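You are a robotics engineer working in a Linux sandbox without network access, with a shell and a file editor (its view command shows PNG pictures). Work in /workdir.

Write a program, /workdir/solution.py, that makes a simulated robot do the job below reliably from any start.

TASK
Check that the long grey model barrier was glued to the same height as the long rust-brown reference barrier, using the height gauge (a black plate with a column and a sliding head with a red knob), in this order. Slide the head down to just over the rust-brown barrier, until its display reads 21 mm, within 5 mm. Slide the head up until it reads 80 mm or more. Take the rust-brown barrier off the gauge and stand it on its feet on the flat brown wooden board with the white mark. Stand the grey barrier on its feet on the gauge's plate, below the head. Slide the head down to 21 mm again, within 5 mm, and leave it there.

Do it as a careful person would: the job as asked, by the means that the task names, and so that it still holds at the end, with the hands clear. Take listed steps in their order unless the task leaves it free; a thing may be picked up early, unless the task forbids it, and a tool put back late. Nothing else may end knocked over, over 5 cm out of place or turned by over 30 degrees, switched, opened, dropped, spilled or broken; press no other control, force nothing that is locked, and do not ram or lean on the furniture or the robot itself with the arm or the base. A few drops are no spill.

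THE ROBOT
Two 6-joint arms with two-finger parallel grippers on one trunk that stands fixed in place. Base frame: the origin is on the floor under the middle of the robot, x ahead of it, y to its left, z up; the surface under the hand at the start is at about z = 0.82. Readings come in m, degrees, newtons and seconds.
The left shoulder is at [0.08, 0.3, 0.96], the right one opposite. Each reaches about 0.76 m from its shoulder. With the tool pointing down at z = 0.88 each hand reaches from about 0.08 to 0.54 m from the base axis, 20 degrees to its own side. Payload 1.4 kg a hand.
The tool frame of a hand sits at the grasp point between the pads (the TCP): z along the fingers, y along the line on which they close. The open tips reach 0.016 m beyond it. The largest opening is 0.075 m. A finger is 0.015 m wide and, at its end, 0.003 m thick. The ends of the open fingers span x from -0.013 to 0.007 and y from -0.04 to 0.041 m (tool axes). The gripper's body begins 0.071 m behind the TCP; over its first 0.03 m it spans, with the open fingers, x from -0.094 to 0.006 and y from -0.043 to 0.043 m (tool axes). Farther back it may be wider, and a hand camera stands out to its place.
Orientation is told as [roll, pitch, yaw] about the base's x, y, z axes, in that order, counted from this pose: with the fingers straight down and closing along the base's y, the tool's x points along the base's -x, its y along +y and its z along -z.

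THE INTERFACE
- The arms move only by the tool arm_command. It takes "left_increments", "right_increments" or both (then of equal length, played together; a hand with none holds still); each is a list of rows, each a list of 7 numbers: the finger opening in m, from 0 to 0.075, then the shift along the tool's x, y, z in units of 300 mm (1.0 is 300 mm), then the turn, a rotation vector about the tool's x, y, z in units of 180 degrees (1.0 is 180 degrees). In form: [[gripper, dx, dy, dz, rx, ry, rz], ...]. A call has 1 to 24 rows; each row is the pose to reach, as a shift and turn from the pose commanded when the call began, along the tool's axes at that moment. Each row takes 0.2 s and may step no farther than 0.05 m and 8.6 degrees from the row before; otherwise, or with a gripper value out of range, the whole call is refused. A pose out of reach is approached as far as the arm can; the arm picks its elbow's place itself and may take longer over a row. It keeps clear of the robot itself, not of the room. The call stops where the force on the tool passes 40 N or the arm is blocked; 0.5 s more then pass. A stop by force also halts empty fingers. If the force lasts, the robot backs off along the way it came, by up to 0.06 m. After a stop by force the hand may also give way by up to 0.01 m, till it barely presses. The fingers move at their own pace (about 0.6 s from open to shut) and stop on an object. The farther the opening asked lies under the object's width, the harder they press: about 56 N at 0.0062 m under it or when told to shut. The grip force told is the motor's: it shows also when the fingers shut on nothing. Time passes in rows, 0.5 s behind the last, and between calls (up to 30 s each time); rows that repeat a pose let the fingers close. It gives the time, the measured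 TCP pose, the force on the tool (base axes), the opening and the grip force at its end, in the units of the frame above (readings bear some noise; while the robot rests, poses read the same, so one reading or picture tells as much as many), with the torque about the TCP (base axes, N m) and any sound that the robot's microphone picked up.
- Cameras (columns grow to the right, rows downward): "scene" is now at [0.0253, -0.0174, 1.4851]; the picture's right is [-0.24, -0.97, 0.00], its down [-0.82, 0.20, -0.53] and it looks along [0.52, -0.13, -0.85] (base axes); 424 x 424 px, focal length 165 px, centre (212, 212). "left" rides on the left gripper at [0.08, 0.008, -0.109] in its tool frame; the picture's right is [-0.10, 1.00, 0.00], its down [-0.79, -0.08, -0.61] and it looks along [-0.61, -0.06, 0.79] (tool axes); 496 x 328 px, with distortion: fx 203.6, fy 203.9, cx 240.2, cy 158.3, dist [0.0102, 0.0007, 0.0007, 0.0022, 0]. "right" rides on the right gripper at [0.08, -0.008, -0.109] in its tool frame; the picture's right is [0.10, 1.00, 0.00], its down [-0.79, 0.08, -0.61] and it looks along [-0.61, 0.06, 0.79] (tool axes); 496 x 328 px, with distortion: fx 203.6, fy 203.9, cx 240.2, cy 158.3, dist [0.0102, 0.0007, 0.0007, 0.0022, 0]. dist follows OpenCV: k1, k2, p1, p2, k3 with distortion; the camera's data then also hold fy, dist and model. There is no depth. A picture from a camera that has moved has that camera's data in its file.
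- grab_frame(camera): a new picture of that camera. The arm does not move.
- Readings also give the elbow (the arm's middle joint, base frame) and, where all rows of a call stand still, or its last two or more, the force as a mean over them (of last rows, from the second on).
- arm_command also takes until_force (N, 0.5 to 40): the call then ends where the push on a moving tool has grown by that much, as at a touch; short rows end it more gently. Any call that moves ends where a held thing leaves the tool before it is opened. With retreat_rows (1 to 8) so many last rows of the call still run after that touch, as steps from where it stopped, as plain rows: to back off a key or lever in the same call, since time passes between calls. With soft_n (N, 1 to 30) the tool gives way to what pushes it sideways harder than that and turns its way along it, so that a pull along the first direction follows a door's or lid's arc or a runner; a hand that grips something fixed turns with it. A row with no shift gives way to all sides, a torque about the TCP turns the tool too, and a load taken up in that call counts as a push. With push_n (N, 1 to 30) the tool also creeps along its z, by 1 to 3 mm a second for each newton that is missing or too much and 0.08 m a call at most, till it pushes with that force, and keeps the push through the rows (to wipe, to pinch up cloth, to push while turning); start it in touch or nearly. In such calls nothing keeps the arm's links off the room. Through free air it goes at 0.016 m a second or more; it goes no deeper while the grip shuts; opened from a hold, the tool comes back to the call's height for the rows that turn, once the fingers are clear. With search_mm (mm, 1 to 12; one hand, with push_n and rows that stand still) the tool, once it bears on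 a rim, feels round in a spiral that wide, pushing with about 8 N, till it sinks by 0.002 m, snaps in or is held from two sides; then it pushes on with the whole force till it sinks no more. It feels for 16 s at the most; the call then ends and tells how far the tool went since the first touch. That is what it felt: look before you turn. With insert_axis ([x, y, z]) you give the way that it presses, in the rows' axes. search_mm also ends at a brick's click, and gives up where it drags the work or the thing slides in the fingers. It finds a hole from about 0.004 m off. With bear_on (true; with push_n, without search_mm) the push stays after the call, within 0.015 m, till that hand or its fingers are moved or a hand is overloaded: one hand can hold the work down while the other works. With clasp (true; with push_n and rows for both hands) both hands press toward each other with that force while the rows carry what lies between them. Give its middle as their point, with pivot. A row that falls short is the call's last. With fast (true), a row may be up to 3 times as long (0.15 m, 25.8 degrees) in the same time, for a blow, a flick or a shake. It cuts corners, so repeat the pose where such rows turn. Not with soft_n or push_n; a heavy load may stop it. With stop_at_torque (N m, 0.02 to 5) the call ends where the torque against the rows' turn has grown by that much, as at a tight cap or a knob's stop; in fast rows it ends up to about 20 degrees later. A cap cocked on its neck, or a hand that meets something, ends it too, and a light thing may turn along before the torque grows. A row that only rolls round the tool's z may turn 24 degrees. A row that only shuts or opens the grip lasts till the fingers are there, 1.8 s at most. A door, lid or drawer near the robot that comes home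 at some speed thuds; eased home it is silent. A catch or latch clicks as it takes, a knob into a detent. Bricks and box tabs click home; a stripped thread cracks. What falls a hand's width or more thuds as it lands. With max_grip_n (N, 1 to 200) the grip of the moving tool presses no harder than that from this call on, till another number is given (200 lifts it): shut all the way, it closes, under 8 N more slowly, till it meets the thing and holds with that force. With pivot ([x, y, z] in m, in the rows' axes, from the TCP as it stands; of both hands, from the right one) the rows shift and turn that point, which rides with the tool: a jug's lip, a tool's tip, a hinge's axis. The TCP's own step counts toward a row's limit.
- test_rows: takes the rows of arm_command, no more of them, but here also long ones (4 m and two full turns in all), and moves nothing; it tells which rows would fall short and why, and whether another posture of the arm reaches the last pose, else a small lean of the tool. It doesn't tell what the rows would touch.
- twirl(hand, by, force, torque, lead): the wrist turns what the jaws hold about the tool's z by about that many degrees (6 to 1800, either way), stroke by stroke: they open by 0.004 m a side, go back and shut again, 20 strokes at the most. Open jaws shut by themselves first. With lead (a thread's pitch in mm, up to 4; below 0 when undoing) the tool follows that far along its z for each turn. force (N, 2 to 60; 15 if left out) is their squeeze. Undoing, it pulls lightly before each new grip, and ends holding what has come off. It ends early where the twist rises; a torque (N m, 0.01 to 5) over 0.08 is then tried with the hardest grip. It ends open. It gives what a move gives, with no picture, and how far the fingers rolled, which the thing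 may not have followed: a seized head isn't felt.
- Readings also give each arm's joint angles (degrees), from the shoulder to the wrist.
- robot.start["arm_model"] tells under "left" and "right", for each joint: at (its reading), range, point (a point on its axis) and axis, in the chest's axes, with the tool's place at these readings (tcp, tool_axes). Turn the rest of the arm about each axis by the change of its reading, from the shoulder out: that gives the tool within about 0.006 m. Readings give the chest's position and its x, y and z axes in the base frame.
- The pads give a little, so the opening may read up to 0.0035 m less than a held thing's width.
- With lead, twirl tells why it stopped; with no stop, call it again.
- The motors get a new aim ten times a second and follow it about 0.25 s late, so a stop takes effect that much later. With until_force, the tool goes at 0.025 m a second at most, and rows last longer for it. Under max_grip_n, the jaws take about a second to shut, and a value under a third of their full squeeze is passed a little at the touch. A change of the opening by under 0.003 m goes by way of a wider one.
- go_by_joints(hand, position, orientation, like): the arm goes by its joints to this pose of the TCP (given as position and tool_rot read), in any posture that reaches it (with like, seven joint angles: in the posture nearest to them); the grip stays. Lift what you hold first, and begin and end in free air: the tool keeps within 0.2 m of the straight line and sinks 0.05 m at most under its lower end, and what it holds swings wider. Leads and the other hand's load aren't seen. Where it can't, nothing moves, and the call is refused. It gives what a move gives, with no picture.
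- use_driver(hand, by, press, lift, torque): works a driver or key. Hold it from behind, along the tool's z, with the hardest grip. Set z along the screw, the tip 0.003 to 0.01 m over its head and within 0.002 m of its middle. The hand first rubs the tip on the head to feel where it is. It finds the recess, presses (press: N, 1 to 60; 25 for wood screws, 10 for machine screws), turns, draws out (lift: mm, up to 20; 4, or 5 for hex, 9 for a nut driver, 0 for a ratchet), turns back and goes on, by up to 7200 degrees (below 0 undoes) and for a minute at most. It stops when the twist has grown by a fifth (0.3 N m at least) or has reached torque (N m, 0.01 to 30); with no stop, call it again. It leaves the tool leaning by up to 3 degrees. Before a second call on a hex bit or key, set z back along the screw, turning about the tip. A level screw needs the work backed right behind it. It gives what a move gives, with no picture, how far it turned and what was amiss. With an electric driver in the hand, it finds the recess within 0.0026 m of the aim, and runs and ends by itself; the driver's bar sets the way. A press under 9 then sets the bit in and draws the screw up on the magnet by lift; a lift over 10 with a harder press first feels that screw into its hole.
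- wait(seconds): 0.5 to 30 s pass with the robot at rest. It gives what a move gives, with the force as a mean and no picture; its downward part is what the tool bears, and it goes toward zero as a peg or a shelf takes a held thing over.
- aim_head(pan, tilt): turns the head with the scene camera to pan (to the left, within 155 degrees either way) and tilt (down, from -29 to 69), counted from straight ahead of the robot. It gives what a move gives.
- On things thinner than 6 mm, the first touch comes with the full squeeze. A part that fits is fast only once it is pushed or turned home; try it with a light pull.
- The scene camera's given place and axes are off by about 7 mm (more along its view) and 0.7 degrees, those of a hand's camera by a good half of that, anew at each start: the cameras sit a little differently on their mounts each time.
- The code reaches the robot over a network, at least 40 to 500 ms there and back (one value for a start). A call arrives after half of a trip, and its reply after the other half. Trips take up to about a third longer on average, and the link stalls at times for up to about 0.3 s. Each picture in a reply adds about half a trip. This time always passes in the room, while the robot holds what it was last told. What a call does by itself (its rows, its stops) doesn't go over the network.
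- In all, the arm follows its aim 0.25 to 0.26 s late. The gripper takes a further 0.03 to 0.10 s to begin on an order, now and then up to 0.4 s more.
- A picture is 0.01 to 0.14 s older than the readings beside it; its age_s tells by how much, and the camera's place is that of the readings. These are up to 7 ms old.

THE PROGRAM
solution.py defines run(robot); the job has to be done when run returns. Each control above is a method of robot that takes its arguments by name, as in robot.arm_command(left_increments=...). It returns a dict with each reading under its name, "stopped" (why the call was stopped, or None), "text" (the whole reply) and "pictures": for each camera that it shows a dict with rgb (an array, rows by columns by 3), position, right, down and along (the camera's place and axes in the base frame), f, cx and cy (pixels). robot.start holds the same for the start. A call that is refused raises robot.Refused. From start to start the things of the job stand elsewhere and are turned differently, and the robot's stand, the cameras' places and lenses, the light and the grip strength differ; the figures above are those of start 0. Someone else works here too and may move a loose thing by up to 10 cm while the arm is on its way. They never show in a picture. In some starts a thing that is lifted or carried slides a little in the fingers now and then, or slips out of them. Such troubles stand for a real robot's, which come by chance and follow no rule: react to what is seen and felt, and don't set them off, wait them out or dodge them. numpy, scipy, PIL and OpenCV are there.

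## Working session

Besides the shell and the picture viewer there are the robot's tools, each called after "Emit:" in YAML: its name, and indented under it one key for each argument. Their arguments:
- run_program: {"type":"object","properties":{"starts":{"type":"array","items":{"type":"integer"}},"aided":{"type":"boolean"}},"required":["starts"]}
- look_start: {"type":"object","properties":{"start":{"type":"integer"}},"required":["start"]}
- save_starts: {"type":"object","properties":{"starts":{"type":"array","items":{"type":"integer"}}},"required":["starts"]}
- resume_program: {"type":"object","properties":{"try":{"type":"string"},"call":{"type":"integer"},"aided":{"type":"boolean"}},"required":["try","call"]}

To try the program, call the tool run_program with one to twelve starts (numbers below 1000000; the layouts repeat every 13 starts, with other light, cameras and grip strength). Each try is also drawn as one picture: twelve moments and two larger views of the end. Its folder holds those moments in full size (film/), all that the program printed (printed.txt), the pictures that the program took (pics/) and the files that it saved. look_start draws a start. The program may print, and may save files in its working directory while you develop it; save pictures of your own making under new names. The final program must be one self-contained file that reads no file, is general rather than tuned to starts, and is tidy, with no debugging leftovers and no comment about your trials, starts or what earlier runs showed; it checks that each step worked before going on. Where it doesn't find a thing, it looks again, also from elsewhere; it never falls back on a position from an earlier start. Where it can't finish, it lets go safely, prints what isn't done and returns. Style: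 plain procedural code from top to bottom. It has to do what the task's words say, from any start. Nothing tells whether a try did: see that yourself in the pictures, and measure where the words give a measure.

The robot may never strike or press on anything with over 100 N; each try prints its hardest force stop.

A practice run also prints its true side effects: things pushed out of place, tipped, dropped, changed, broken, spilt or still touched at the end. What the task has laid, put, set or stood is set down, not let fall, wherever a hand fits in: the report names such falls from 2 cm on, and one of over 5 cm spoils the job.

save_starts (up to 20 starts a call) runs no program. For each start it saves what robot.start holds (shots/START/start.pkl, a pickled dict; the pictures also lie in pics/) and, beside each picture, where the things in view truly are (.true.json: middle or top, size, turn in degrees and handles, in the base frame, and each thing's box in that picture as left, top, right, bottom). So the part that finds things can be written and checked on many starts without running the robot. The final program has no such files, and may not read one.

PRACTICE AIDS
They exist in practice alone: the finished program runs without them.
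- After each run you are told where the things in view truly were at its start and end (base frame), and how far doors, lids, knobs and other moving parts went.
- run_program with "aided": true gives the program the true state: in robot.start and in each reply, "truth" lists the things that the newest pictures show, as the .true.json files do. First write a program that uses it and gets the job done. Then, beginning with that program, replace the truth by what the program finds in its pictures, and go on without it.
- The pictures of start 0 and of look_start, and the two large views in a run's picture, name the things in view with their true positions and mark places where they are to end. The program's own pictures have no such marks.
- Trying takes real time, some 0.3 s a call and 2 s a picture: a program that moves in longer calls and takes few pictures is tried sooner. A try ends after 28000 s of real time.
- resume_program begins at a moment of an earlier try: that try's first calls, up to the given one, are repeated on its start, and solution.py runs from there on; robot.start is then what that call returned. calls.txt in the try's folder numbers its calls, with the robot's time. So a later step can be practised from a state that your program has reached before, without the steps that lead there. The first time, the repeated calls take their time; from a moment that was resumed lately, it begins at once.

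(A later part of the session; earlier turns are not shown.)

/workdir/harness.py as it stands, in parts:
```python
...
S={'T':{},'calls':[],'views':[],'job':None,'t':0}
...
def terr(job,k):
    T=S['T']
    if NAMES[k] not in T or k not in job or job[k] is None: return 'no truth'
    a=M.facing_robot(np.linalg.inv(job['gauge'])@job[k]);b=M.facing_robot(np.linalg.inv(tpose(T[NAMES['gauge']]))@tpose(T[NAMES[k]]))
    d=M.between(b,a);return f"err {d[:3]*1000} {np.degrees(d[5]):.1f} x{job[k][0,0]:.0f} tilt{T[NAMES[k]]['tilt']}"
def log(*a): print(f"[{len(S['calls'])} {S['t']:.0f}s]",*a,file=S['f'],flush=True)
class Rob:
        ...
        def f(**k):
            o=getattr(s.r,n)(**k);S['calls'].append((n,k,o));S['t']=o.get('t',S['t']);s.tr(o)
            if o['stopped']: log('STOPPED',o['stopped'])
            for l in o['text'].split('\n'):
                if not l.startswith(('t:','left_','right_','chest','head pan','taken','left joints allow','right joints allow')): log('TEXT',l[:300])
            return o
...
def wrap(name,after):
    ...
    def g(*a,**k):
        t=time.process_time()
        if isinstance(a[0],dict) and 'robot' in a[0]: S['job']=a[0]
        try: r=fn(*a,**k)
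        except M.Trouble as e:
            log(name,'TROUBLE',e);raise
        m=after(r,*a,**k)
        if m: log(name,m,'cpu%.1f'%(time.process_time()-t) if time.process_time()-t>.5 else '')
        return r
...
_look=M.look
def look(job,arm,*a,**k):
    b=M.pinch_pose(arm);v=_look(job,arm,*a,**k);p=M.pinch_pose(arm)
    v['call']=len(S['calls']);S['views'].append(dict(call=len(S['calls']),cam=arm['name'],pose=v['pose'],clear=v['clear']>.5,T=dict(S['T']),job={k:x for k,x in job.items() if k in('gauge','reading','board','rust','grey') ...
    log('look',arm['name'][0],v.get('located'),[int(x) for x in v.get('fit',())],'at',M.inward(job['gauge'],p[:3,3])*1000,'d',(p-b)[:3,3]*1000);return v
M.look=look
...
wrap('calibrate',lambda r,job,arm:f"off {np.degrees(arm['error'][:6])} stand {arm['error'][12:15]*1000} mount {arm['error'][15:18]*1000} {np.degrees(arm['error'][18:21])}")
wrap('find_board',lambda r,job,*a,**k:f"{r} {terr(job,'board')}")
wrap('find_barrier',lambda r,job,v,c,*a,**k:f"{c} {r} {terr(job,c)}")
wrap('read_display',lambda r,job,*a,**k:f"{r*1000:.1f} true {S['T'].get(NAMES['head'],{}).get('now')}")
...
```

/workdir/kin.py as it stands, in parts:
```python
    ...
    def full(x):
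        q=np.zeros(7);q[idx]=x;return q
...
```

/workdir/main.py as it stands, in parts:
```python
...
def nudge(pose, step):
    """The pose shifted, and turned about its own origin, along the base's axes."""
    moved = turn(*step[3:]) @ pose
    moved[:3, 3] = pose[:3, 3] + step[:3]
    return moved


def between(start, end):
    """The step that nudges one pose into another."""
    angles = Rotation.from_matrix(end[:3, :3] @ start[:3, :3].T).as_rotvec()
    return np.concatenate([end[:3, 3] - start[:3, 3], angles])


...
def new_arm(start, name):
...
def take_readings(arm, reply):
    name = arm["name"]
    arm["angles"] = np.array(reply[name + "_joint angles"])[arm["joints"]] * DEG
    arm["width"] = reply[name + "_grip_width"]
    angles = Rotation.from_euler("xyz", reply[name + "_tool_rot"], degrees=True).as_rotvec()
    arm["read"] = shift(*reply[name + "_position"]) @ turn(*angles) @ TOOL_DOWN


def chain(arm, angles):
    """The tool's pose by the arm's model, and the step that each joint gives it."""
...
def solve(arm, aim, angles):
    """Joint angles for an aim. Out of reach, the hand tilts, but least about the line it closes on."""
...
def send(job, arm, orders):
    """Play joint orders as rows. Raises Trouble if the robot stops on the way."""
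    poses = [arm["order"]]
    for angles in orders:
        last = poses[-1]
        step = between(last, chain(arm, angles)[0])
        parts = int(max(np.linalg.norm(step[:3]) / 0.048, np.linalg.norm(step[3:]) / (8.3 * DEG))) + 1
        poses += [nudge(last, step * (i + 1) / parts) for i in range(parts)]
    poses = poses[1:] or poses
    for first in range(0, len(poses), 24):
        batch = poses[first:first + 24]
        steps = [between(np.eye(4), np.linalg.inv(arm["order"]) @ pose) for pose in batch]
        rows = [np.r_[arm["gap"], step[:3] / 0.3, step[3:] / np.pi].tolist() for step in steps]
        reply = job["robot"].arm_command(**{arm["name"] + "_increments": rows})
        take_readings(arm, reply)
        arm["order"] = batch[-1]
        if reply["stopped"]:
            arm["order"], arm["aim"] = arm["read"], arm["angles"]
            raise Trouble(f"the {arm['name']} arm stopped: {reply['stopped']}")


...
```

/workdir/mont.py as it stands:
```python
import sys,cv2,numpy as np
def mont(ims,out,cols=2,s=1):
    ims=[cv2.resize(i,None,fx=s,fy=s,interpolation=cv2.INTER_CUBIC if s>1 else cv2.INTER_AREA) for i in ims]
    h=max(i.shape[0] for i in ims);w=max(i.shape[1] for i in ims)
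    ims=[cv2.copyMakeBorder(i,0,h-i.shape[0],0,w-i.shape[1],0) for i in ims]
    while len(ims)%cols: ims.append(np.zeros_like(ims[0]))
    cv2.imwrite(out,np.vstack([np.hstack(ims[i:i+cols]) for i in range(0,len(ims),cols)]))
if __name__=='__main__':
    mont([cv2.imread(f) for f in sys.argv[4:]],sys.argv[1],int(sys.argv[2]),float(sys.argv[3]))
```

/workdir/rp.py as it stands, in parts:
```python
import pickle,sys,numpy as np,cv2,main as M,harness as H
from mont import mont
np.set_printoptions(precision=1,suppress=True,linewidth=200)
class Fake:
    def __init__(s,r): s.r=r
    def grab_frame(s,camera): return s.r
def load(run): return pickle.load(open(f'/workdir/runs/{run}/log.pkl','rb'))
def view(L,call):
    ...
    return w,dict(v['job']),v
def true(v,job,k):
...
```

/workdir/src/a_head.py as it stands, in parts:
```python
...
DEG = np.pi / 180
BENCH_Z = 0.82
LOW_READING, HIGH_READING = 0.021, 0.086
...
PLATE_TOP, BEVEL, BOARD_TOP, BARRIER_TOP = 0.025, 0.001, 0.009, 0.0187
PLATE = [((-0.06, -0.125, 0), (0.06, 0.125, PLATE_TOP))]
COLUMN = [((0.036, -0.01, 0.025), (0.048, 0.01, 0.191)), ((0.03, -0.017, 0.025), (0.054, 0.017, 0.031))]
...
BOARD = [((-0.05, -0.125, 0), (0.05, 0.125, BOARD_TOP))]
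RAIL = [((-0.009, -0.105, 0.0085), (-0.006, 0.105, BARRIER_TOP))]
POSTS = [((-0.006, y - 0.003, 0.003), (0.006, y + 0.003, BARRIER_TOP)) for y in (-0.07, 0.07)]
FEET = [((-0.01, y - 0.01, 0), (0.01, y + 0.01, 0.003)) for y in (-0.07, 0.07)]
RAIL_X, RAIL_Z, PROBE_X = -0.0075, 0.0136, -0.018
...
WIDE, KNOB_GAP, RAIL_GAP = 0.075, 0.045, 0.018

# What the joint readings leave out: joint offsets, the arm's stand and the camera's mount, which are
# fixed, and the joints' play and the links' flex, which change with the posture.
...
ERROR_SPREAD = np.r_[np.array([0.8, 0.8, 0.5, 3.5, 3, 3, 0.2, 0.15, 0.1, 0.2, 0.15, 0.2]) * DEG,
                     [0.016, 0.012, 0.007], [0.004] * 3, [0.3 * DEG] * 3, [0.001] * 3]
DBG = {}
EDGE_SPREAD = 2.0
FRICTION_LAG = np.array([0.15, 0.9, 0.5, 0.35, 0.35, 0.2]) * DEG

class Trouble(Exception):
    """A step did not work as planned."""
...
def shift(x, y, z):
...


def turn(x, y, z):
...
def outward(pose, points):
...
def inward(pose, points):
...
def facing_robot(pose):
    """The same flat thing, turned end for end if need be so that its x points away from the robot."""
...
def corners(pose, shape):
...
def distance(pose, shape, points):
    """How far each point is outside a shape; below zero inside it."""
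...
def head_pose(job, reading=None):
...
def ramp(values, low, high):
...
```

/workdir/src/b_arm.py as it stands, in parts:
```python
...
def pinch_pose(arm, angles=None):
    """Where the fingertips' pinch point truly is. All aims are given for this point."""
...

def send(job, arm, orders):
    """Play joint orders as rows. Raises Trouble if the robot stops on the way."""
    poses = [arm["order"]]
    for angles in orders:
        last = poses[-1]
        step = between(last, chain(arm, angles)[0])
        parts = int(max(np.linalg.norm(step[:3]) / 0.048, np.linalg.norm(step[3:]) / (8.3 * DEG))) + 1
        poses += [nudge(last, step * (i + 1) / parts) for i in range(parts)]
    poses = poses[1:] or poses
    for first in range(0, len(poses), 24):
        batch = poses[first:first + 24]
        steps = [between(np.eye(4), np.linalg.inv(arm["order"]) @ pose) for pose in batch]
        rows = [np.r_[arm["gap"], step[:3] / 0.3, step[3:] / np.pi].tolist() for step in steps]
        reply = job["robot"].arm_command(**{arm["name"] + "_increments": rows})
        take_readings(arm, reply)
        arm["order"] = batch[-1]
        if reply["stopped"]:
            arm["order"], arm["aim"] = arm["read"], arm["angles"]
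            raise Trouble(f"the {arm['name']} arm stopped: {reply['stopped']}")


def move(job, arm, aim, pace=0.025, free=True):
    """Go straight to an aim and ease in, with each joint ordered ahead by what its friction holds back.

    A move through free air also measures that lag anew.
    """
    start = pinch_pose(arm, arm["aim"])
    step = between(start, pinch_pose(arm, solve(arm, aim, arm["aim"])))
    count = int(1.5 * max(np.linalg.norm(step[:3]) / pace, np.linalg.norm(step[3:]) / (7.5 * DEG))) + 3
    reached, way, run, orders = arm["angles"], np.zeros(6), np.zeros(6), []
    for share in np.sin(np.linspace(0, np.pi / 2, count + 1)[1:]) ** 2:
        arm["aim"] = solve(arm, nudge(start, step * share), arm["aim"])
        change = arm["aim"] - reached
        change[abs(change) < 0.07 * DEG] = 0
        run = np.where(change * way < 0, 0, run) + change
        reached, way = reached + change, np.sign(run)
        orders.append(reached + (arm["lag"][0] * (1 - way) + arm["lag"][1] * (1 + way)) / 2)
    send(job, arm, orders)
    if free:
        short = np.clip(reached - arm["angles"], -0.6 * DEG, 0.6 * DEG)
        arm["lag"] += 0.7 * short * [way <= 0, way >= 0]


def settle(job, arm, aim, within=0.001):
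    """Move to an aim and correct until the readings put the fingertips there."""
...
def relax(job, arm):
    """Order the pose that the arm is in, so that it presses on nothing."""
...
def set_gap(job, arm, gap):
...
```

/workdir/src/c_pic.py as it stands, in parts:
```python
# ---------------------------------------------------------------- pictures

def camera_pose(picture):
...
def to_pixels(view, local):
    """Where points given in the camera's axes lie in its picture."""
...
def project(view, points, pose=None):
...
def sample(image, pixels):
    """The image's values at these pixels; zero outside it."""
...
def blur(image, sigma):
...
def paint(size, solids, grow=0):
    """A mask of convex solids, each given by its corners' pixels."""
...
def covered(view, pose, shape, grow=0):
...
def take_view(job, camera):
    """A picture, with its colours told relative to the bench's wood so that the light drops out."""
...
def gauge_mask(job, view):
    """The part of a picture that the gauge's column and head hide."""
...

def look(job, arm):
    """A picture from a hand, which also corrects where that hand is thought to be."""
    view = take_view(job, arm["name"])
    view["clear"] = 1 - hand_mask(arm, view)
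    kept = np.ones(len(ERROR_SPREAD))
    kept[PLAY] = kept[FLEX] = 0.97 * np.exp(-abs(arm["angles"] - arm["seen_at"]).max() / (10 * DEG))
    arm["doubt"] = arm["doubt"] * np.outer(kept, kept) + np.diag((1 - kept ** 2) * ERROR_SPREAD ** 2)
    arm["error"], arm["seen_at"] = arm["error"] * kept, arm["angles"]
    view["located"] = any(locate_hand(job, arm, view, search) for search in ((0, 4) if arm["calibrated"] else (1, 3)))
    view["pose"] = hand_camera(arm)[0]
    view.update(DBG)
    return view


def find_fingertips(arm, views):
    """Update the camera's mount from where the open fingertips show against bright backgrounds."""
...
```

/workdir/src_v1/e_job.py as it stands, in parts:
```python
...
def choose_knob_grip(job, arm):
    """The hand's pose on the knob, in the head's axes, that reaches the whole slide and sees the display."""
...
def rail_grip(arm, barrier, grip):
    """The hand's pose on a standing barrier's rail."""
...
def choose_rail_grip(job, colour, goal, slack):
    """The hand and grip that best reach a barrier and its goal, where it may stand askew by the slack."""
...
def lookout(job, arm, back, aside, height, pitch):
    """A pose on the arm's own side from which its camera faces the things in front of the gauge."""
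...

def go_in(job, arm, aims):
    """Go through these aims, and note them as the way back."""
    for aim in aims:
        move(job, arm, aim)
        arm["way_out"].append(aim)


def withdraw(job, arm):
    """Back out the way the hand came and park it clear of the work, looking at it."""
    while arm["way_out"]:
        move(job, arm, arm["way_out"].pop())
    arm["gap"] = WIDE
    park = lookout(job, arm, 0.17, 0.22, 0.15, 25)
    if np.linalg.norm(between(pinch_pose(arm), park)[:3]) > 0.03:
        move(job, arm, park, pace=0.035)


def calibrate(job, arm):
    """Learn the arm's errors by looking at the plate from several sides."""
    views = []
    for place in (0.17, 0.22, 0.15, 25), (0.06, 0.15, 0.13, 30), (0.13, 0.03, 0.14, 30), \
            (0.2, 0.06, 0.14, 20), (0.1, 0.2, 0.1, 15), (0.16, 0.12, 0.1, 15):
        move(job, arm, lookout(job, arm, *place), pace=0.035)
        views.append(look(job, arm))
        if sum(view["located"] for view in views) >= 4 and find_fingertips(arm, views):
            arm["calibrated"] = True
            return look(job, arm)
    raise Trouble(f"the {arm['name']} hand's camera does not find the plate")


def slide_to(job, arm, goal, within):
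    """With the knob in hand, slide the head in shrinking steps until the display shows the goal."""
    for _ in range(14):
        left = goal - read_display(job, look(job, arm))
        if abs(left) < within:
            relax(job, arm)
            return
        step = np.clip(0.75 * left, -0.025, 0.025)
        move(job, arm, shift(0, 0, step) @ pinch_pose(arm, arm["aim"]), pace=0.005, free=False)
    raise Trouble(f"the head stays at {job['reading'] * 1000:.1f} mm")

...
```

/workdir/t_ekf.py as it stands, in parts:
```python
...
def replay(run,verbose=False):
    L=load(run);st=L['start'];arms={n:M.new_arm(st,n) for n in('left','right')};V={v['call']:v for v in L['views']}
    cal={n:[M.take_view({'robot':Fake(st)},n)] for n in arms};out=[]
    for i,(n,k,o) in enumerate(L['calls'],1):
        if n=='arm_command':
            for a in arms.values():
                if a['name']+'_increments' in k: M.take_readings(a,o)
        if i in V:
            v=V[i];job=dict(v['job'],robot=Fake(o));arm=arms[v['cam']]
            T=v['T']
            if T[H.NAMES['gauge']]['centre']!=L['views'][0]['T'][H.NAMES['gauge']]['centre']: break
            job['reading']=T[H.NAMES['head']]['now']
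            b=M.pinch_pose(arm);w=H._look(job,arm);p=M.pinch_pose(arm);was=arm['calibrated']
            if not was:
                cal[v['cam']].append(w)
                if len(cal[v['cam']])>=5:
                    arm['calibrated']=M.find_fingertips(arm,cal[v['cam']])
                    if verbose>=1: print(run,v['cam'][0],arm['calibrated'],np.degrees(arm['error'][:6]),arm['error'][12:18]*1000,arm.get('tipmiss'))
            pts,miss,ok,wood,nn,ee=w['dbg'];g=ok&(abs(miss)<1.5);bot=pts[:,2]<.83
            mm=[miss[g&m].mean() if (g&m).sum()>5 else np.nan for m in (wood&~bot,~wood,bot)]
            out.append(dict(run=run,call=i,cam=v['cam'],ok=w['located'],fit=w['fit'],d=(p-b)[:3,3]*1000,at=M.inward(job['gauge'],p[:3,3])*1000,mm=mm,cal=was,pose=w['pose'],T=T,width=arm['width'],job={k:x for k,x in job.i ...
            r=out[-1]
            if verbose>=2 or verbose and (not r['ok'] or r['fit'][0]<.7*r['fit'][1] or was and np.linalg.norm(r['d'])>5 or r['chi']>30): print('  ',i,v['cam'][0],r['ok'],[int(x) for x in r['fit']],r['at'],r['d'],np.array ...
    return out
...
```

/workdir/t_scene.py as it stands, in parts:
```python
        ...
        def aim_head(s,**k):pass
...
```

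View /workdir/v/a.png

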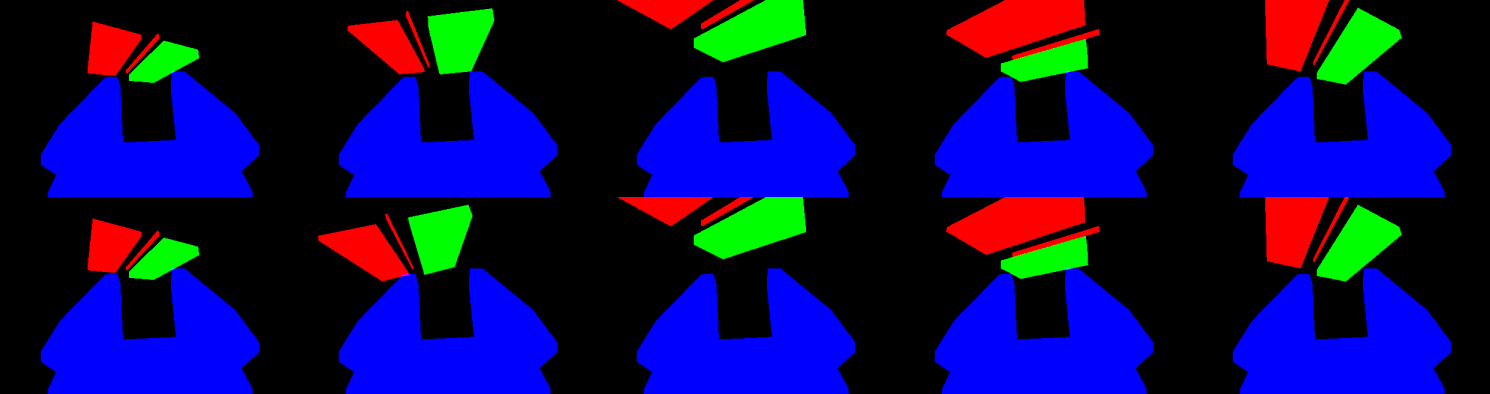

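```bash
cd /workdir && cat > t_fr.py <<'E'
from rp import *
import glob,os
R=[]
for ri,run in enumerate(sorted(sum([glob.glob('runs/'+p) for p in sys.argv[1:]],[]))):
    L=load(os.path.basename(run));st=L['start']
    for name in 'left','right':
        arm=M.new_arm(st,name);order=arm['read'];q=arm['angles'];qo=q
        for n,k,o in L['calls']:
            if n=='arm_command' and name+'_increments' in k:
                if o['stopped']: break
                row=np.array(k[name+'_increments'][-1]);order=order@M.nudge(np.eye(4),np.r_[row[1:4]*.3,row[4:]*np.pi])
                M.take_readings(arm,o);x=arm['angles'].copy()
                for i in range(5): t,J=M.chain(arm,x);x=x+np.linalg.solve(J,M.between(t,order))
                R.append((ri*2+(name=='right'),x-arm['angles'],arm['angles']-q,x-qo,arm['angles'],len(k[name+'_increments'])));q=arm['angles'];qo=x
ids=np.array([r[0] for r in R]);lag,dq,do,Q=[np.degrees([r[i] for r in R]) for i in (1,2,3,4)]
pickle.dump((ids,lag,dq,do,Q),open('/tmp/fr.pkl','wb'))
ims=[];big=[i for i in set(ids) if (ids==i).sum()>40][:4]
for a in big:
  for j in range(6):
    im=np.full((240,260,3),255,np.uint8);cv2.line(im,(130,0),(130,240),(200,200,200));[cv2.line(im,(0,120+60*g),(260,120+60*g),(200,200,200)) for g in(-1,0,1)]
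    for i in np.nonzero(ids==a)[0]: cv2.circle(im,(int(130+np.arcsinh(dq[i,j]*2)*25),int(120-lag[i,j]*60)),2,(0,0,200),-1)
    cv2.putText(im,f'{a} j{j+1}',(0,15),0,.5,(0,0,0));cv2.rectangle(im,(0,0),(259,239),0);ims.append(im)
mont(ims,'v/a.png',6,1)
E
python3 t_fr.py 007_start3 008_start12
```

```text
(no output)
```

View /workdir/v/a.png

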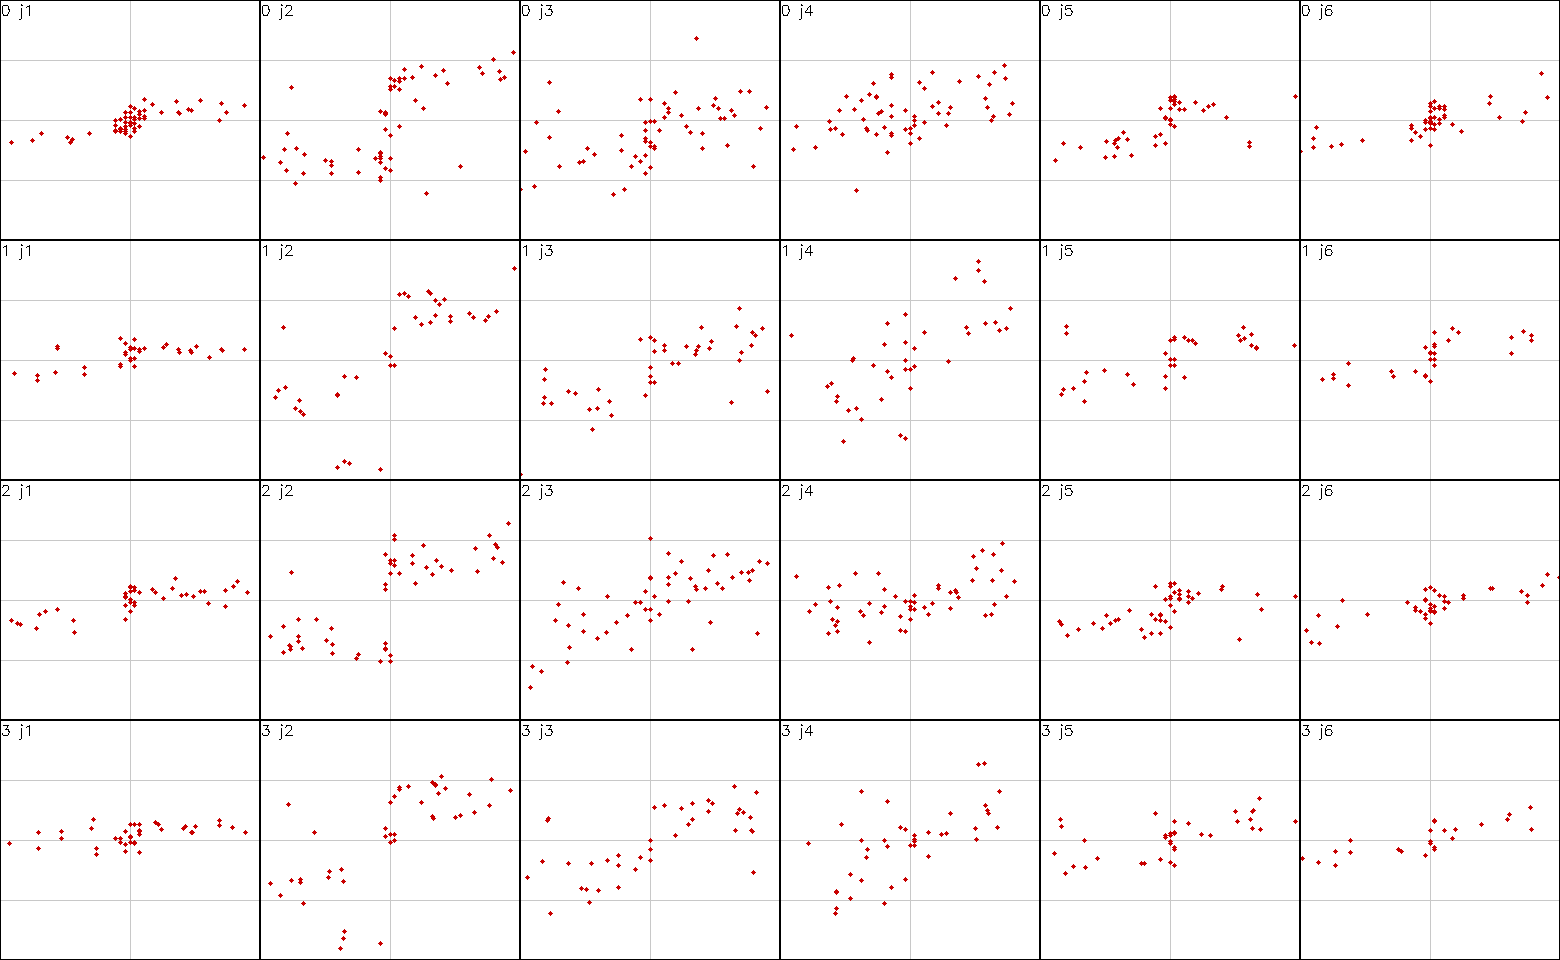

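```bash
cd /workdir && python3 - <<'E'
from rp import *
L=load('008_start12');D=[]
for v in L['views']:
    o=L['calls'][v['call']-1][2];p=o['pictures'][v['cam']]
    D.append(M.between(v['arm']['read'],M.camera_pose(p)@np.linalg.inv(v['arm']['mount']))*np.r_[[1e4]*3,[573]*3])
print(list(o.keys()));D=np.array(D);print('0.1mm/0.1deg',D.std(0),abs(D).max(0))
# creep during set_gap calls
pr=None
for n,k,o in L['calls']:
    if n=='arm_command':
        nm=list(k)[0][:-11]
        if pr and len(k[nm+'_increments'])==1: print(nm[0],k[nm+'_increments'][0][0],np.subtract(o[nm+'_joint angles'],pr[nm+'_joint angles']),end=' | ')
        pr=o
E
```

```text
['stopped', 'text', 'taken', 'truth', 'pictures']
0.1mm/0.1deg [3.3 3.6 2.9 0.4 0.6 0.4] [12.9 11.  13.   1.2  2.3  1. ]
r 0.0 [0.  0.  0.  0.  0.1 0.  0. ] | r 0.0 [ 0.1 -0.1  0.   0.   0.1  0.   0. ] | r 0.0 [ 0.   0.   0.   0.  -0.1  0.   0. ] | r 0.045 [0.  0.  0.  0.  0.1 0.  0. ] | l 0.007 [ 0.  -0.1  0.   0.2 -0.3  0.   0. ] | l 0.0 [ 0.  -0.1  0.  -0.2  0.1  0.   0. ] | l 0.007 [ 0.1  0.   0.   0.4 -0.6  0.   0.3] | l 0.018 [-0.1  0.   0.   0.   0.   0.   0. ] | l 0.007 [ 0.   0.   0.  -0.1 -0.1  0.   0. ] | l 0.0 [0. 0. 0. 0. 0. 0. 0.] | l 0.007 [0.  0.1 0.  0.  0.1 0.  0. ] | l 0.018 [-0.1  0.   0.   0.   0.  -0.1  0. ] | r 0.0 [ 0.   0.1  0.  -0.2  0.4  0.1  0.1] | r 0.0 [ 0.  -0.1  0.   0.   0.1 -0.1  0. ] | r 0.045 [0.  0.1 0.  0.  0.  0.  0. ] | 
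```

```bash
cd /workdir && cat > src/d_find.py <<'E'
# ---------------------------------------------------------------- finding things

def plan_grid(middle, reach, cell):
    """Points of a level, square map."""
    x, y = np.mgrid[-reach:reach:cell, -reach:reach:cell]
    return np.stack([x, y, np.zeros_like(x)], -1) + middle


def plan_map(views, key, grid):
    """What the views show under this key on a level map, and where any of them sees the map."""
    total, weight = 0, 0
    for view in views:
        local = inward(view["pose"], grid)
        pixels = to_pixels(view, local)
        share = sample(view["clear"], pixels) * (local[..., 2] > 0) / (local ** 2).sum(-1)
        total, weight = total + share * sample(view[key], pixels), weight + share
    return np.float32(total / (weight + 1e-6)), np.float32(weight > 0.1)


def find_rectangle(views, key, grid, size, rim, headings, allowed=True):
    """The rectangle on a map that stands out most from its rim: its contrast and its pose."""
    values, seen = plan_map(views, key, grid)
    cell = grid[1, 0, 0] - grid[0, 0, 0]
    reach = int((np.hypot(*size) / 2 + 1.5 * rim) / cell) + 1
    x, y = np.mgrid[-reach:reach + 1, -reach:reach + 1] * cell
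    best = -np.inf, None
    for angle in headings * DEG:
        across, along = x * np.cos(angle) + y * np.sin(angle), y * np.cos(angle) - x * np.sin(angle)
        beyond = np.maximum(abs(across) - size[0] / 2, abs(along) - size[1] / 2)
        inner = ramp(beyond, cell / 2, -cell / 2)
        outer = ramp(beyond - rim, cell / 2, -cell / 2) - inner
        inner, outer = inner / inner.sum(), outer / outer.sum()
        inside = cv2.filter2D(values, -1, inner) / (0.7 * cv2.filter2D(seen, -1, inner) + 0.3)
        around = cv2.filter2D(values, -1, outer) / (0.9 * cv2.filter2D(seen, -1, outer) + 0.1)
        contrast = (inside - around) * allowed
        at = np.unravel_index(contrast.argmax(), contrast.shape)
        if contrast[at] > best[0]:
            best = contrast[at], shift(*grid[at]) @ turn(0, 0, angle)
    return best


def crop_views(views, key, region):
    """What each view shows under this key of a region, given by a box's corners."""
    crops = []
    for view in views:
        mask = paint(view["light"].shape, [project(view, region)]) * view["clear"]
        if mask.sum() > 150:
            left, top, width, height = cv2.boundingRect(np.uint8(mask))
            window = np.s_[top:top + height, left:left + width]
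            values = view[key][window][mask[window] > 0]
            crops.append((view, (left, top), mask[window] > 0, values - values.mean()))
    return crops


def match_shape(crops, shape, pose):
    """How well a shape's silhouette correlates with the crops, and how much of them it explains."""
    solids, sums = corners(pose, shape), np.array([0, 1e-6, 1e-6])
    for view, origin, mask, values in crops:
        fine = paint(np.multiply(mask.shape, 3), (project(view, solids) - origin) * 3 + 1)
        drawn = blur(cv2.resize(fine, mask.shape[::-1], interpolation=cv2.INTER_AREA), 0.9)[mask]
        drawn -= drawn.mean()
        span = np.linalg.norm(view["pose"][:3, 3] - pose[:3, 3])
        sums += span * np.array([drawn @ values, drawn @ drawn, values @ values])
    return {"pose": pose, "match": sums[0] / np.sqrt(sums[1] * sums[2]), "strength": sums[0] / np.sqrt(sums[1]),
            "amp": sums[0] / sums[1]}


def strongest(fits):
    return max(fits, key=lambda fit: fit["strength"])


def fit_shape(crops, shape, pose, sizes=(0.004, 0.002, 0.001, 0.0005)):
    """Slide and turn a shape on its support, in steps of these sizes, until it best matches the crops."""
    along = pose[:3, 1]
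    moves = np.array([np.r_[along[1], -along[0], 0, 0, 0, 0], np.r_[3 * along, 0, 0, 0], [0, 0, 0, 0, 0, 12]])
    moves = np.vstack([moves, moves[0] + moves[2], moves[0] - moves[2]])
    fit = match_shape(crops, shape, pose)
    for size in sizes:
        for _ in range(12):
            last = fit
            for step in np.vstack([moves, -moves]) * size:
                fit = strongest([fit, match_shape(crops, shape, nudge(fit["pose"], step))])
            if fit is last:
                break
    return fit


def find_gauge(job):
    """Find the dark plate and its red knob with the head camera, turning the head if need be."""
    for pan, tilt in (0, 50), (-20, 55), (20, 55), (0, 35):
        job["robot"].aim_head(pan=pan, tilt=tilt)
        view = take_view(job, "scene")
        view["plate"] = (1 - view["wood"]) * ramp(view["light"], -0.3, -0.55) * ramp(view["red"], -0.55, -0.4)
        grid = plan_grid((0.55, 0, BENCH_Z + 0.015), 0.4, 0.005)
        contrast, top = find_rectangle([view], "plate", grid, (0.135, 0.25), 0.02, np.arange(-60, 61, 4))
        pose = top @ shift(0, 0, -0.015)
        crops = crop_views([view], "plate", corners(pose, [((-0.07, -0.15, 0), (0.085, 0.15, PLATE_TOP))])[0])
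        job["gauge"] = fit_shape(crops, PLATE + COLUMN, pose)["pose"]
        job["reading"] = knob_height(job, view, 2.5)
        if contrast > 0.5 and job["reading"] is not None:
            return
    raise Trouble("the height gauge was not found")


def knob_height(job, view, spread=1.0):
    """The head's reading as told by the height of its red knob; None if the knob does not show."""
    red = blur(ramp(view["red"], 0.25, 0.5) * ramp(view["bright"], 0.4, 0.55), spread)
    readings = np.arange(0, 0.1, 0.0005)
    ring = [(0.03 + 0.008 * np.cos(a), y, 0.044 + 0.008 * np.sin(a))
            for a in np.arange(8) * np.pi / 4 for y in (-0.052, -0.045, -0.038)]
    points = np.array([outward(head_pose(job, reading), ring) for reading in readings])
    scores = sample(red, project(view, points)).mean(1)
    if scores.max() < 0.4 / spread ** 2:
        return None
    return np.average(readings, weights=(scores - 0.7 * scores.max()).clip(0))


def find_board(job, views):
    """The board is a redder and darker wood than the bench, with a white mark in its middle."""
    for view in views:
        brown = ramp(blur(view["hue"], 1), 0.005, 0.03) * ramp(view["light"], -0.06, -0.18) * view["wood"]
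        white = ramp(view["warmth"], -0.25, -0.4) * ramp(view["light"], -0.15, 0.05)
        view["board"] = np.maximum(brown, white)
    grid = plan_grid(outward(job["gauge"], (-0.1, 0, BOARD_TOP)), 0.4, 0.004)
    contrast, top = find_rectangle(views, "board", grid, (0.1, 0.25), 0.015, np.arange(-90, 90, 4))
    pose = top @ shift(0, 0, -BOARD_TOP)
    crops = crop_views(views, "board", corners(pose, [((-0.07, -0.15, 0), (0.07, 0.15, BOARD_TOP))])[0])
    fit = fit_shape(crops, BOARD, pose)
    DBG["found"] = f"c{contrast:.2f} m{fit['match']:.2f}"
    if contrast < 0.3:
        raise Trouble("the board was not found")
    job["board"] = facing_robot(fit["pose"])


def mark_barrier(job, view, colour):
    """A copy of the view that tells how much each pixel looks like the barrier of this colour."""
    view = dict(view, clear=view["clear"] * (1 - gauge_mask(job, view)))
    if colour == "rust":
        view["barrier"] = ramp(view["hue"], 0.08, 0.25) * ramp(view["red"], 0.12, 0.35) * ramp(view["bright"], 0.13, 0.2)
        return view
    span = np.linalg.norm(view["pose"][:3, 3] - outward(job["gauge"], (-0.06, 0, 0)))
    kernel = np.ones((int(0.018 * view["f"] / span) * 2 + 1,) * 2)
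    plate = covered(view, job["gauge"], [((-0.06, -0.125, PLATE_TOP), (0.06, 0.125, PLATE_TOP))], 3)
    cool = -view["warmth"].clip(-0.6, 0.05) * (1 - plate) * view["clear"]
    on_wood = ramp(cv2.morphologyEx(cool, cv2.MORPH_TOPHAT, kernel), 0.08, 0.35) * ramp(view["light"], 0.3, 0.15)
    middle = covered(view, job["gauge"], [((-0.055, -0.12, PLATE_TOP), (0.055, 0.12, PLATE_TOP))]) * view["clear"]
    level = blur(view["light"] * middle, len(kernel) / 3) / (blur(middle, len(kernel) / 3) + 1e-6)
    on_plate = ramp(view["light"] - level, 0.08, 0.4) * ramp(view["warmth"], -0.1, -0.25)
    view["barrier"] = np.where(plate > 0, on_plate, on_wood)
    view["clear"] = view["clear"] * np.maximum(1 - plate, middle)
    return view


def support_height(job, points):
    """The height of what lies under each point."""
    low = np.asarray(points) * [1, 1, 0] + [0, 0, BENCH_Z + 0.001]
    on_plate, on_board = distance(job["gauge"], PLATE, low) < 0, distance(job["board"], BOARD, low) < 0
    return BENCH_Z + np.maximum(PLATE_TOP * on_plate, BOARD_TOP * on_board)


def fit_barrier(views, colour, pose):
    """Fit a barrier to marked views, anywhere along the line of this pose."""
    shape = RAIL + POSTS + (FEET if colour == "grey" else [])
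    crops = crop_views(views, "barrier", corners(pose, [((-0.03, -0.17, 0), (0.025, 0.17, 0.022))])[0])
    pose = fit_shape(crops, shape, pose, [0.003])["pose"]
    fit = strongest(match_shape(crops, shape, pose @ shift(0, y, 0)) for y in np.arange(-0.08, 0.081, 0.008))
    return fit_shape(crops, shape, fit["pose"], [0.0015, 0.0005])


def find_barrier(job, views, colour):
    """Find a barrier where it was, or anywhere on the plate, the board or the bench."""
    views = [mark_barrier(job, view, colour) for view in views]
    guesses = [job[colour]] if colour in job else []
    for height in 0, BOARD_TOP, PLATE_TOP:
        grid = plan_grid(outward(job["gauge"], (-0.1, 0, height + RAIL_Z)), 0.34, 0.003)
        allowed = np.isclose(support_height(job, grid), BENCH_Z + height)
        allowed &= np.linalg.norm(grid - grid.mean((0, 1)), axis=-1) < 0.25
        contrast, rail = find_rectangle(views, "barrier", grid, (0.008, 0.21), 0.008, np.arange(-90, 90, 3), allowed)
        if contrast > 0.12:
            guesses += [rail @ turn(0, 0, flip) @ shift(-RAIL_X, 0, -RAIL_Z) for flip in (0, np.pi)]
    fits = [fit_barrier(views, colour, guess) for guess in guesses]
    fits = [fit for fit in fits if abs(support_height(job, fit["pose"][:3, 3]) - fit["pose"][2, 3]) < 0.002]
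    DBG["found"] = " ".join(f"s{f['strength']:.1f}m{f['match']:.2f}a{f['amp']:.2f}" for f in sorted(fits, key=lambda f: -f["strength"])[:3])
    if not fits or strongest(fits)["match"] < 0.4:
        raise Trouble(f"the {colour} barrier was not found")
    job[colour] = strongest(fits)["pose"]


def read_display(job, view):
    reading = knob_height(job, view)
    if reading is None:
        raise Trouble("the display cannot be read")
    job["reading"] = reading
    return reading


E
python3 - <<'E'
s=open('/workdir/src/e_job.py').read()
a=s.index('def go_in')
s=s[:a]+'''def go_in(job, arm, aims):
    """Go through these aims, and note them as the way back."""
    for aim in aims:
        move(job, arm, aim)
        arm["way_out"].append(aim)


def withdraw(job, arm):
    """Let go, back out the way the hand came and park it clear of the work, looking at it."""
    if arm["gap"] == 0:
        relax(job, arm)
        set_gap(job, arm, arm["width"] + RAIL_GAP)
    while arm["way_out"]:
        move(job, arm, arm["way_out"].pop())
    arm["gap"] = WIDE
    park = lookout(job, arm, *PARK)
    if np.linalg.norm(between(pinch_pose(arm), park)[:3]) > 0.03:
        move(job, arm, park, pace=0.035)


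def calibrate(job, arm):
    """Learn the arm's errors by looking at its fingertips, and at the plate from several sides."""
    views, located = [take_view(job, arm["name"])], 0
    for place in LOOKOUTS:
        move(job, arm, lookout(job, arm, *place), pace=0.035)
        views.append(look(job, arm, must_locate=False))
        located += views[-1]["located"]
        if located >= 3 and find_fingertips(arm, views):
            arm["calibrated"] = True
            return
    raise Trouble(f"the {arm['name']} hand's camera does not find the plate")


def survey(job):
    """Find everything anew from the parked hands, and from more places if that is not enough."""
    if not all(arm["calibrated"] for arm in job["arms"]):
        find_gauge(job)
        for arm in job["arms"]:
            calibrate(job, arm)
            withdraw(job, arm)
    views = [look(job, arm) for arm in job["arms"]]
    for place, arm in itertools.product(LOOKOUTS[:3], job["arms"]):
        try:
            find_board(job, views + [take_view(job, "scene")])
            find_barrier(job, views, "rust")
            find_barrier(job, views, "grey")
            return
        except Trouble as trouble:
            print(f"Looking again: {trouble}.")
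        move(job, arm, lookout(job, arm, *place), pace=0.035)
        views.append(look(job, arm))
        withdraw(job, arm)
    raise Trouble("the board and the barriers were not all found")


def slide_to(job, arm, goal, within):
    """With the knob in hand, slide the head in shrinking steps until it is at the goal."""
    for _ in range(14):
        left = goal - read_display(job, look(job, arm))
        if abs(left) < within:
            relax(job, arm)
            return
        step = np.clip(0.75 * left, -0.025, 0.025)
        move(job, arm, shift(0, 0, step) @ pinch_pose(arm, arm["aim"]), pace=0.005, free=False)
    raise Trouble(f"the head stays at {job['reading'] * 1000:.1f} mm")


def slide_head(job, goal, within):
    arm = job["arms"][1]
    grip = choose_knob_grip(job, arm)
    arm["gap"] = KNOB_GAP
    near = shift(0, -0.012, 0) @ grip @ shift(0, 0, -0.035)
    go_in(job, arm, [head_pose(job, 0.07) @ shift(-0.04, -0.08, 0.01) @ near, head_pose(job) @ near])
    read_display(job, look(job, arm))
    settle(job, arm, head_pose(job) @ shift(0, -0.005, 0) @ grip @ shift(0, 0, -0.008), 0.003)
    read_display(job, look(job, arm))
    settle(job, arm, head_pose(job) @ grip, 0.002)
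    set_gap(job, arm, 0)
    if not 0.012 < arm["width"] < 0.023:
        raise Trouble("the fingers missed the knob")
    slide_to(job, arm, goal, within)
    set_gap(job, arm, KNOB_GAP)
    read_display(job, look(job, arm))
    arm["way_out"][-1] = head_pose(job) @ near


def check_held(arm, colour):
    if not 0.0008 < arm["width"] < 0.005:
        raise Trouble(f"the {colour} barrier is not in the fingers")


def barrier_goal(job, colour):
    """Where a barrier is to stand, and how far askew it may."""
    if colour == "rust":
        return job["board"] @ shift(0, 0, BOARD_TOP), 10 * DEG
    return job["gauge"] @ shift(PROBE_X, 0, PLATE_TOP), 2.5 * DEG


def in_place(job, colour):
    feet = inward(barrier_goal(job, colour)[0], corners(job[colour], FEET).mean(1))
    if colour == "rust":
        return np.all(abs(feet) < (0.04, 0.115, 0.003))
    return np.all(abs(feet) < (0.014, 0.09, 0.003))


def move_barrier(job, colour):
    arm, grip = choose_rail_grip(job, colour, *barrier_goal(job, colour))
    other = job["arms"][arm["side"] > 0]
    pick = rail_grip(arm, job[colour], grip)
    arm["gap"] = 0.03
    high = BENCH_Z + PLATE_TOP + 0.045

    def over(aim, height, back=0.0, aside=0.0):
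        return shift(*job["gauge"][:3, :3] @ (-back, arm["side"] * aside, height - aim[2, 3])) @ aim

    def way_to(aim):
        back = max(0, inward(job["gauge"], aim[:3, 3])[0] + 0.085)
        return [over(aim, high + 0.02, back + 0.02, 0.08), over(aim, high, back), shift(0, 0, 0.025) @ aim]

    go_in(job, arm, way_to(pick)[:2])
    for height in 0.025, 0.004:
        find_barrier(job, [look(job, other), look(job, arm)], colour)
        planned, pick = pick, rail_grip(arm, job[colour], grip)
        if np.linalg.norm(between(planned, pick) * [1, 1, 1, 0.1, 0.1, 0.1]) > 0.015:
            raise Trouble(f"the {colour} barrier is not where it was")
        arm["gap"] = RAIL_GAP
        arm["way_out"] = way_to(pick)
        settle(job, arm, shift(0, 0, height) @ pick, 0.002)
    look(job, arm)
    settle(job, arm, pick, 0.0015)
    set_gap(job, arm, 0.007)
    set_gap(job, arm, 0)
    check_held(arm, colour)
    carry = pick[2, 3] - job[colour][2, 3] + BENCH_Z + PLATE_TOP + 0.01
    arm["way_out"].pop()
    move(job, arm, over(pick, carry), pace=0.008)
    for _ in range(3):
        views = [look(job, other), look(job, arm)]
        check_held(arm, colour)
        if colour == "rust":
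            find_board(job, views)
        place = rail_grip(arm, barrier_goal(job, colour)[0], grip)
        if np.linalg.norm(between(pinch_pose(arm), place)[:2]) < 0.012:
            break
        move(job, arm, over(place, carry), pace=0.015)
    arm["way_out"] = way_to(place)
    settle(job, arm, shift(0, 0, 0.005) @ place, 0.002)
    look(job, arm)
    move(job, arm, shift(0, 0, -0.001) @ place, pace=0.004, free=False)
    set_gap(job, arm, 0.007)
    set_gap(job, arm, RAIL_GAP)
    job[colour] = barrier_goal(job, colour)[0]


def run(robot):
    job = {"robot": robot, "arms": [new_arm(robot.start, name) for name in ("left", "right")]}
    compared = False
    for _ in range(9):
        try:
            survey(job)
            low = abs(job["reading"] - LOW_READING) < 0.003
            compared = compared or low
            astray = [colour for colour in ("rust", "grey") if not in_place(job, colour)]
            if compared and astray and job["reading"] < 0.082:
                slide_head(job, HIGH_READING, 0.003)
            elif compared and astray:
                move_barrier(job, astray[0])
            elif not low:
                slide_head(job, LOW_READING + 0.0005, 0.001)
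            else:
                return
        except (Trouble, robot.Refused) as trouble:
            print(f"Trying again: {trouble}.")
        for arm in job["arms"]:
            withdraw(job, arm)
'''
open('/workdir/src/e_job.py','w').write(s)
s=open('/workdir/src/a_head.py').read()
s=s.replace('[0.15, 0.9, 0.5, 0.35, 0.35, 0.2]','[0.15, 0.7, 0.4, 0.15, 0.3, 0.2]')
s=s.replace('# What the joint readings','''# Places for a hand to look from: in front of the gauge, to its side, over the bench, and pitch in degrees.
PARK = (0.17, 0.22, 0.17, 38)
LOOKOUTS = [(0.12, 0.16, 0.19, 33), (0.04, 0.19, 0.16, 42), (0.16, 0.05, 0.18, 33), (0.2, 0.12, 0.15, 38),
            (0.1, 0.24, 0.2, 40), (0.12, 0.1, 0.15, 30)]

# What the joint readings''')
open('/workdir/src/a_head.py','w').write(s)
s=open('/workdir/src/b_arm.py').read()
s=s.replace('''    send(job, arm, orders)
    if free:
''','''    send(job, arm, orders + orders[-1:])
    if free:
        if np.linalg.norm(between(pinch_pose(arm), pinch_pose(arm, arm["aim"]))[:3]) > 0.02:
            raise Trouble(f"the {arm['name']} hand is held back")
''').replace('arm["lag"] += 0.7 *','arm["lag"] += 0.5 *')
open('/workdir/src/b_arm.py','w').write(s)
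s=open('/workdir/src/c_pic.py').read()
s=s.replace('def look(job, arm):','def look(job, arm, must_locate=True):')
s=s.replace('''    kept = np.ones(len(ERROR_SPREAD))
''','''    tool, steps = chain(arm, arm["angles"])
    arm["angles"] = arm["angles"] + np.linalg.lstsq(steps, between(tool, view["pose"] @ np.linalg.inv(arm["mount"])), rcond=0.02)[0]
    kept = np.ones(len(ERROR_SPREAD))
''').replace('''    view.update(DBG)
''','''    view.update(DBG)
    if must_locate and not view["located"]:
        raise Trouble(f"the {arm['name']} hand's camera does not see the gauge where it was")
''')
open('/workdir/src/c_pic.py','w').write(s)
s=open('/workdir/harness.py').read()
s=s.replace("def look(job,arm,*a,**k):\n    b=M.pinch_pose(arm);v=_look(job,arm,*a,**k)","def look(job,arm,must_locate=True):\n    b=M.pinch_pose(arm);v=_look(job,arm,False)")
s=s.replace("'d',(p-b)[:3,3]*1000);return v","'d',(p-b)[:3,3]*1000,'chi',int(v['chi']))\n    if must_locate and not v['located']: raise M.Trouble('gauge lost')\n    return v")
s=s.replace('''f"{r} {terr(job,'board')}"''','''f"{M.DBG['found']} {terr(job,'board')}"''').replace('''f"{c} {r} {terr(job,c)}"''','''f"{c} {M.DBG['found']} {terr(job,c)}"''').replace("log(name,'TROUBLE',e)","log(name,'TROUBLE',e,M.DBG.get('found'))")
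open('/workdir/harness.py','w').write(s)
s=open('/workdir/t_ekf.py').read()
s=s.replace("H._look(job,arm)","H._look(job,arm,False)").replace("len(cal[v['cam']])>=5","len(cal[v['cam']])>=4")
open('/workdir/t_ekf.py','w').write(s)
E
sh build.sh; python3 -W ignore t_ekf.py 0 '00[78]*'
cat > t_bar.py <<'E'
from rp import *
import time
A=pickle.load(open('/tmp/ekf.pkl','rb'))
for run,col,calls in [('008_start0','grey',[13,103]),('008_start0','grey',[13,106]),('008_start12','grey',[28,102]),('008_start12','grey',[28,104]),('008_start12','grey',[133,163]),('008_start12','grey',[162,163]),('008_start12','rust',[162,163]),('007_start3','grey',[169,170])]:
    L=load(run);V=[]
    for c in calls:
        r=[r for r in A if r['run']==run and r['call']==c][0];w,_,v=view(L,c);w['pose']=r['pose'];V.append(w)
    job={'gauge':r['job']['gauge'],'reading':r['job']['reading']};job['board']=true(v,job,'board');H.S['T']=v['T'];t=time.time();H.S['f']=sys.stdout
    try: M.find_barrier(job,V,col)
    except M.Trouble: pass
E
python3 t_bar.py
```

```text
253 fail 0 rms d [ 9.7 12.   8.3] mm x10; bias x10 [ 0. -0. nan]
chi [1.5 3.9 9.2]
standoff 14 [  0.9   8.7 -67.4  87.1] [ 0.4  3.8 10.   3.7]
grip 48 [ -0.3  34.2 -45.2  65.7] [0.4 0.7 0.4 0.8]
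[0 0s] find_barrier grey s14.0m0.87a0.76 s8.5m0.52a0.46 s3.8m0.45a0.40 err [-1.  -1.1  0. ] -0.0 x1 tilt0 cpu2.3
[0 0s] find_barrier grey s13.8m0.85a0.69 s8.9m0.54a0.44 s5.0m0.26a0.18 err [-0.4  0.1  0. ] 0.1 x1 tilt0 cpu2.3
[0 0s] find_barrier grey s13.4m0.87a0.76 s10.2m0.66a0.64 err [-0.3 -0.9  0. ] -0.0 x1 tilt0 cpu1.9
[0 0s] find_barrier grey s12.4m0.85a0.72 s10.6m0.72a0.64 err [-0.3 -0.9  0. ] -0.0 x1 tilt0 cpu2.0
[0 0s] find_barrier grey s4.5m0.59a0.34 s3.8m0.49a0.26 s2.9m0.35a0.20 err [ 1.5 -1.5  0. ] -0.0 x1 tilt0 cpu2.1
[0 0s] find_barrier grey s4.9m0.61a0.37 s4.1m0.51a0.28 s3.0m0.35a0.20 err [ 1.5 -1.5  0. ] 0.3 x1 tilt0 cpu2.1
[0 0s] find_barrier rust s6.4m0.70a0.65 s5.0m0.54a0.50 s3.8m0.53a0.41 err [-1.7  6.9  0. ] 1.4 x1 tilt0 cpu1.9
[0 0s] find_barrier grey s5.5m0.63a0.41 s4.5m0.52a0.31 s3.1m0.42a0.39 err [0.5 0.5 0. ] -0.3 x1 tilt0 cpu1.9
```

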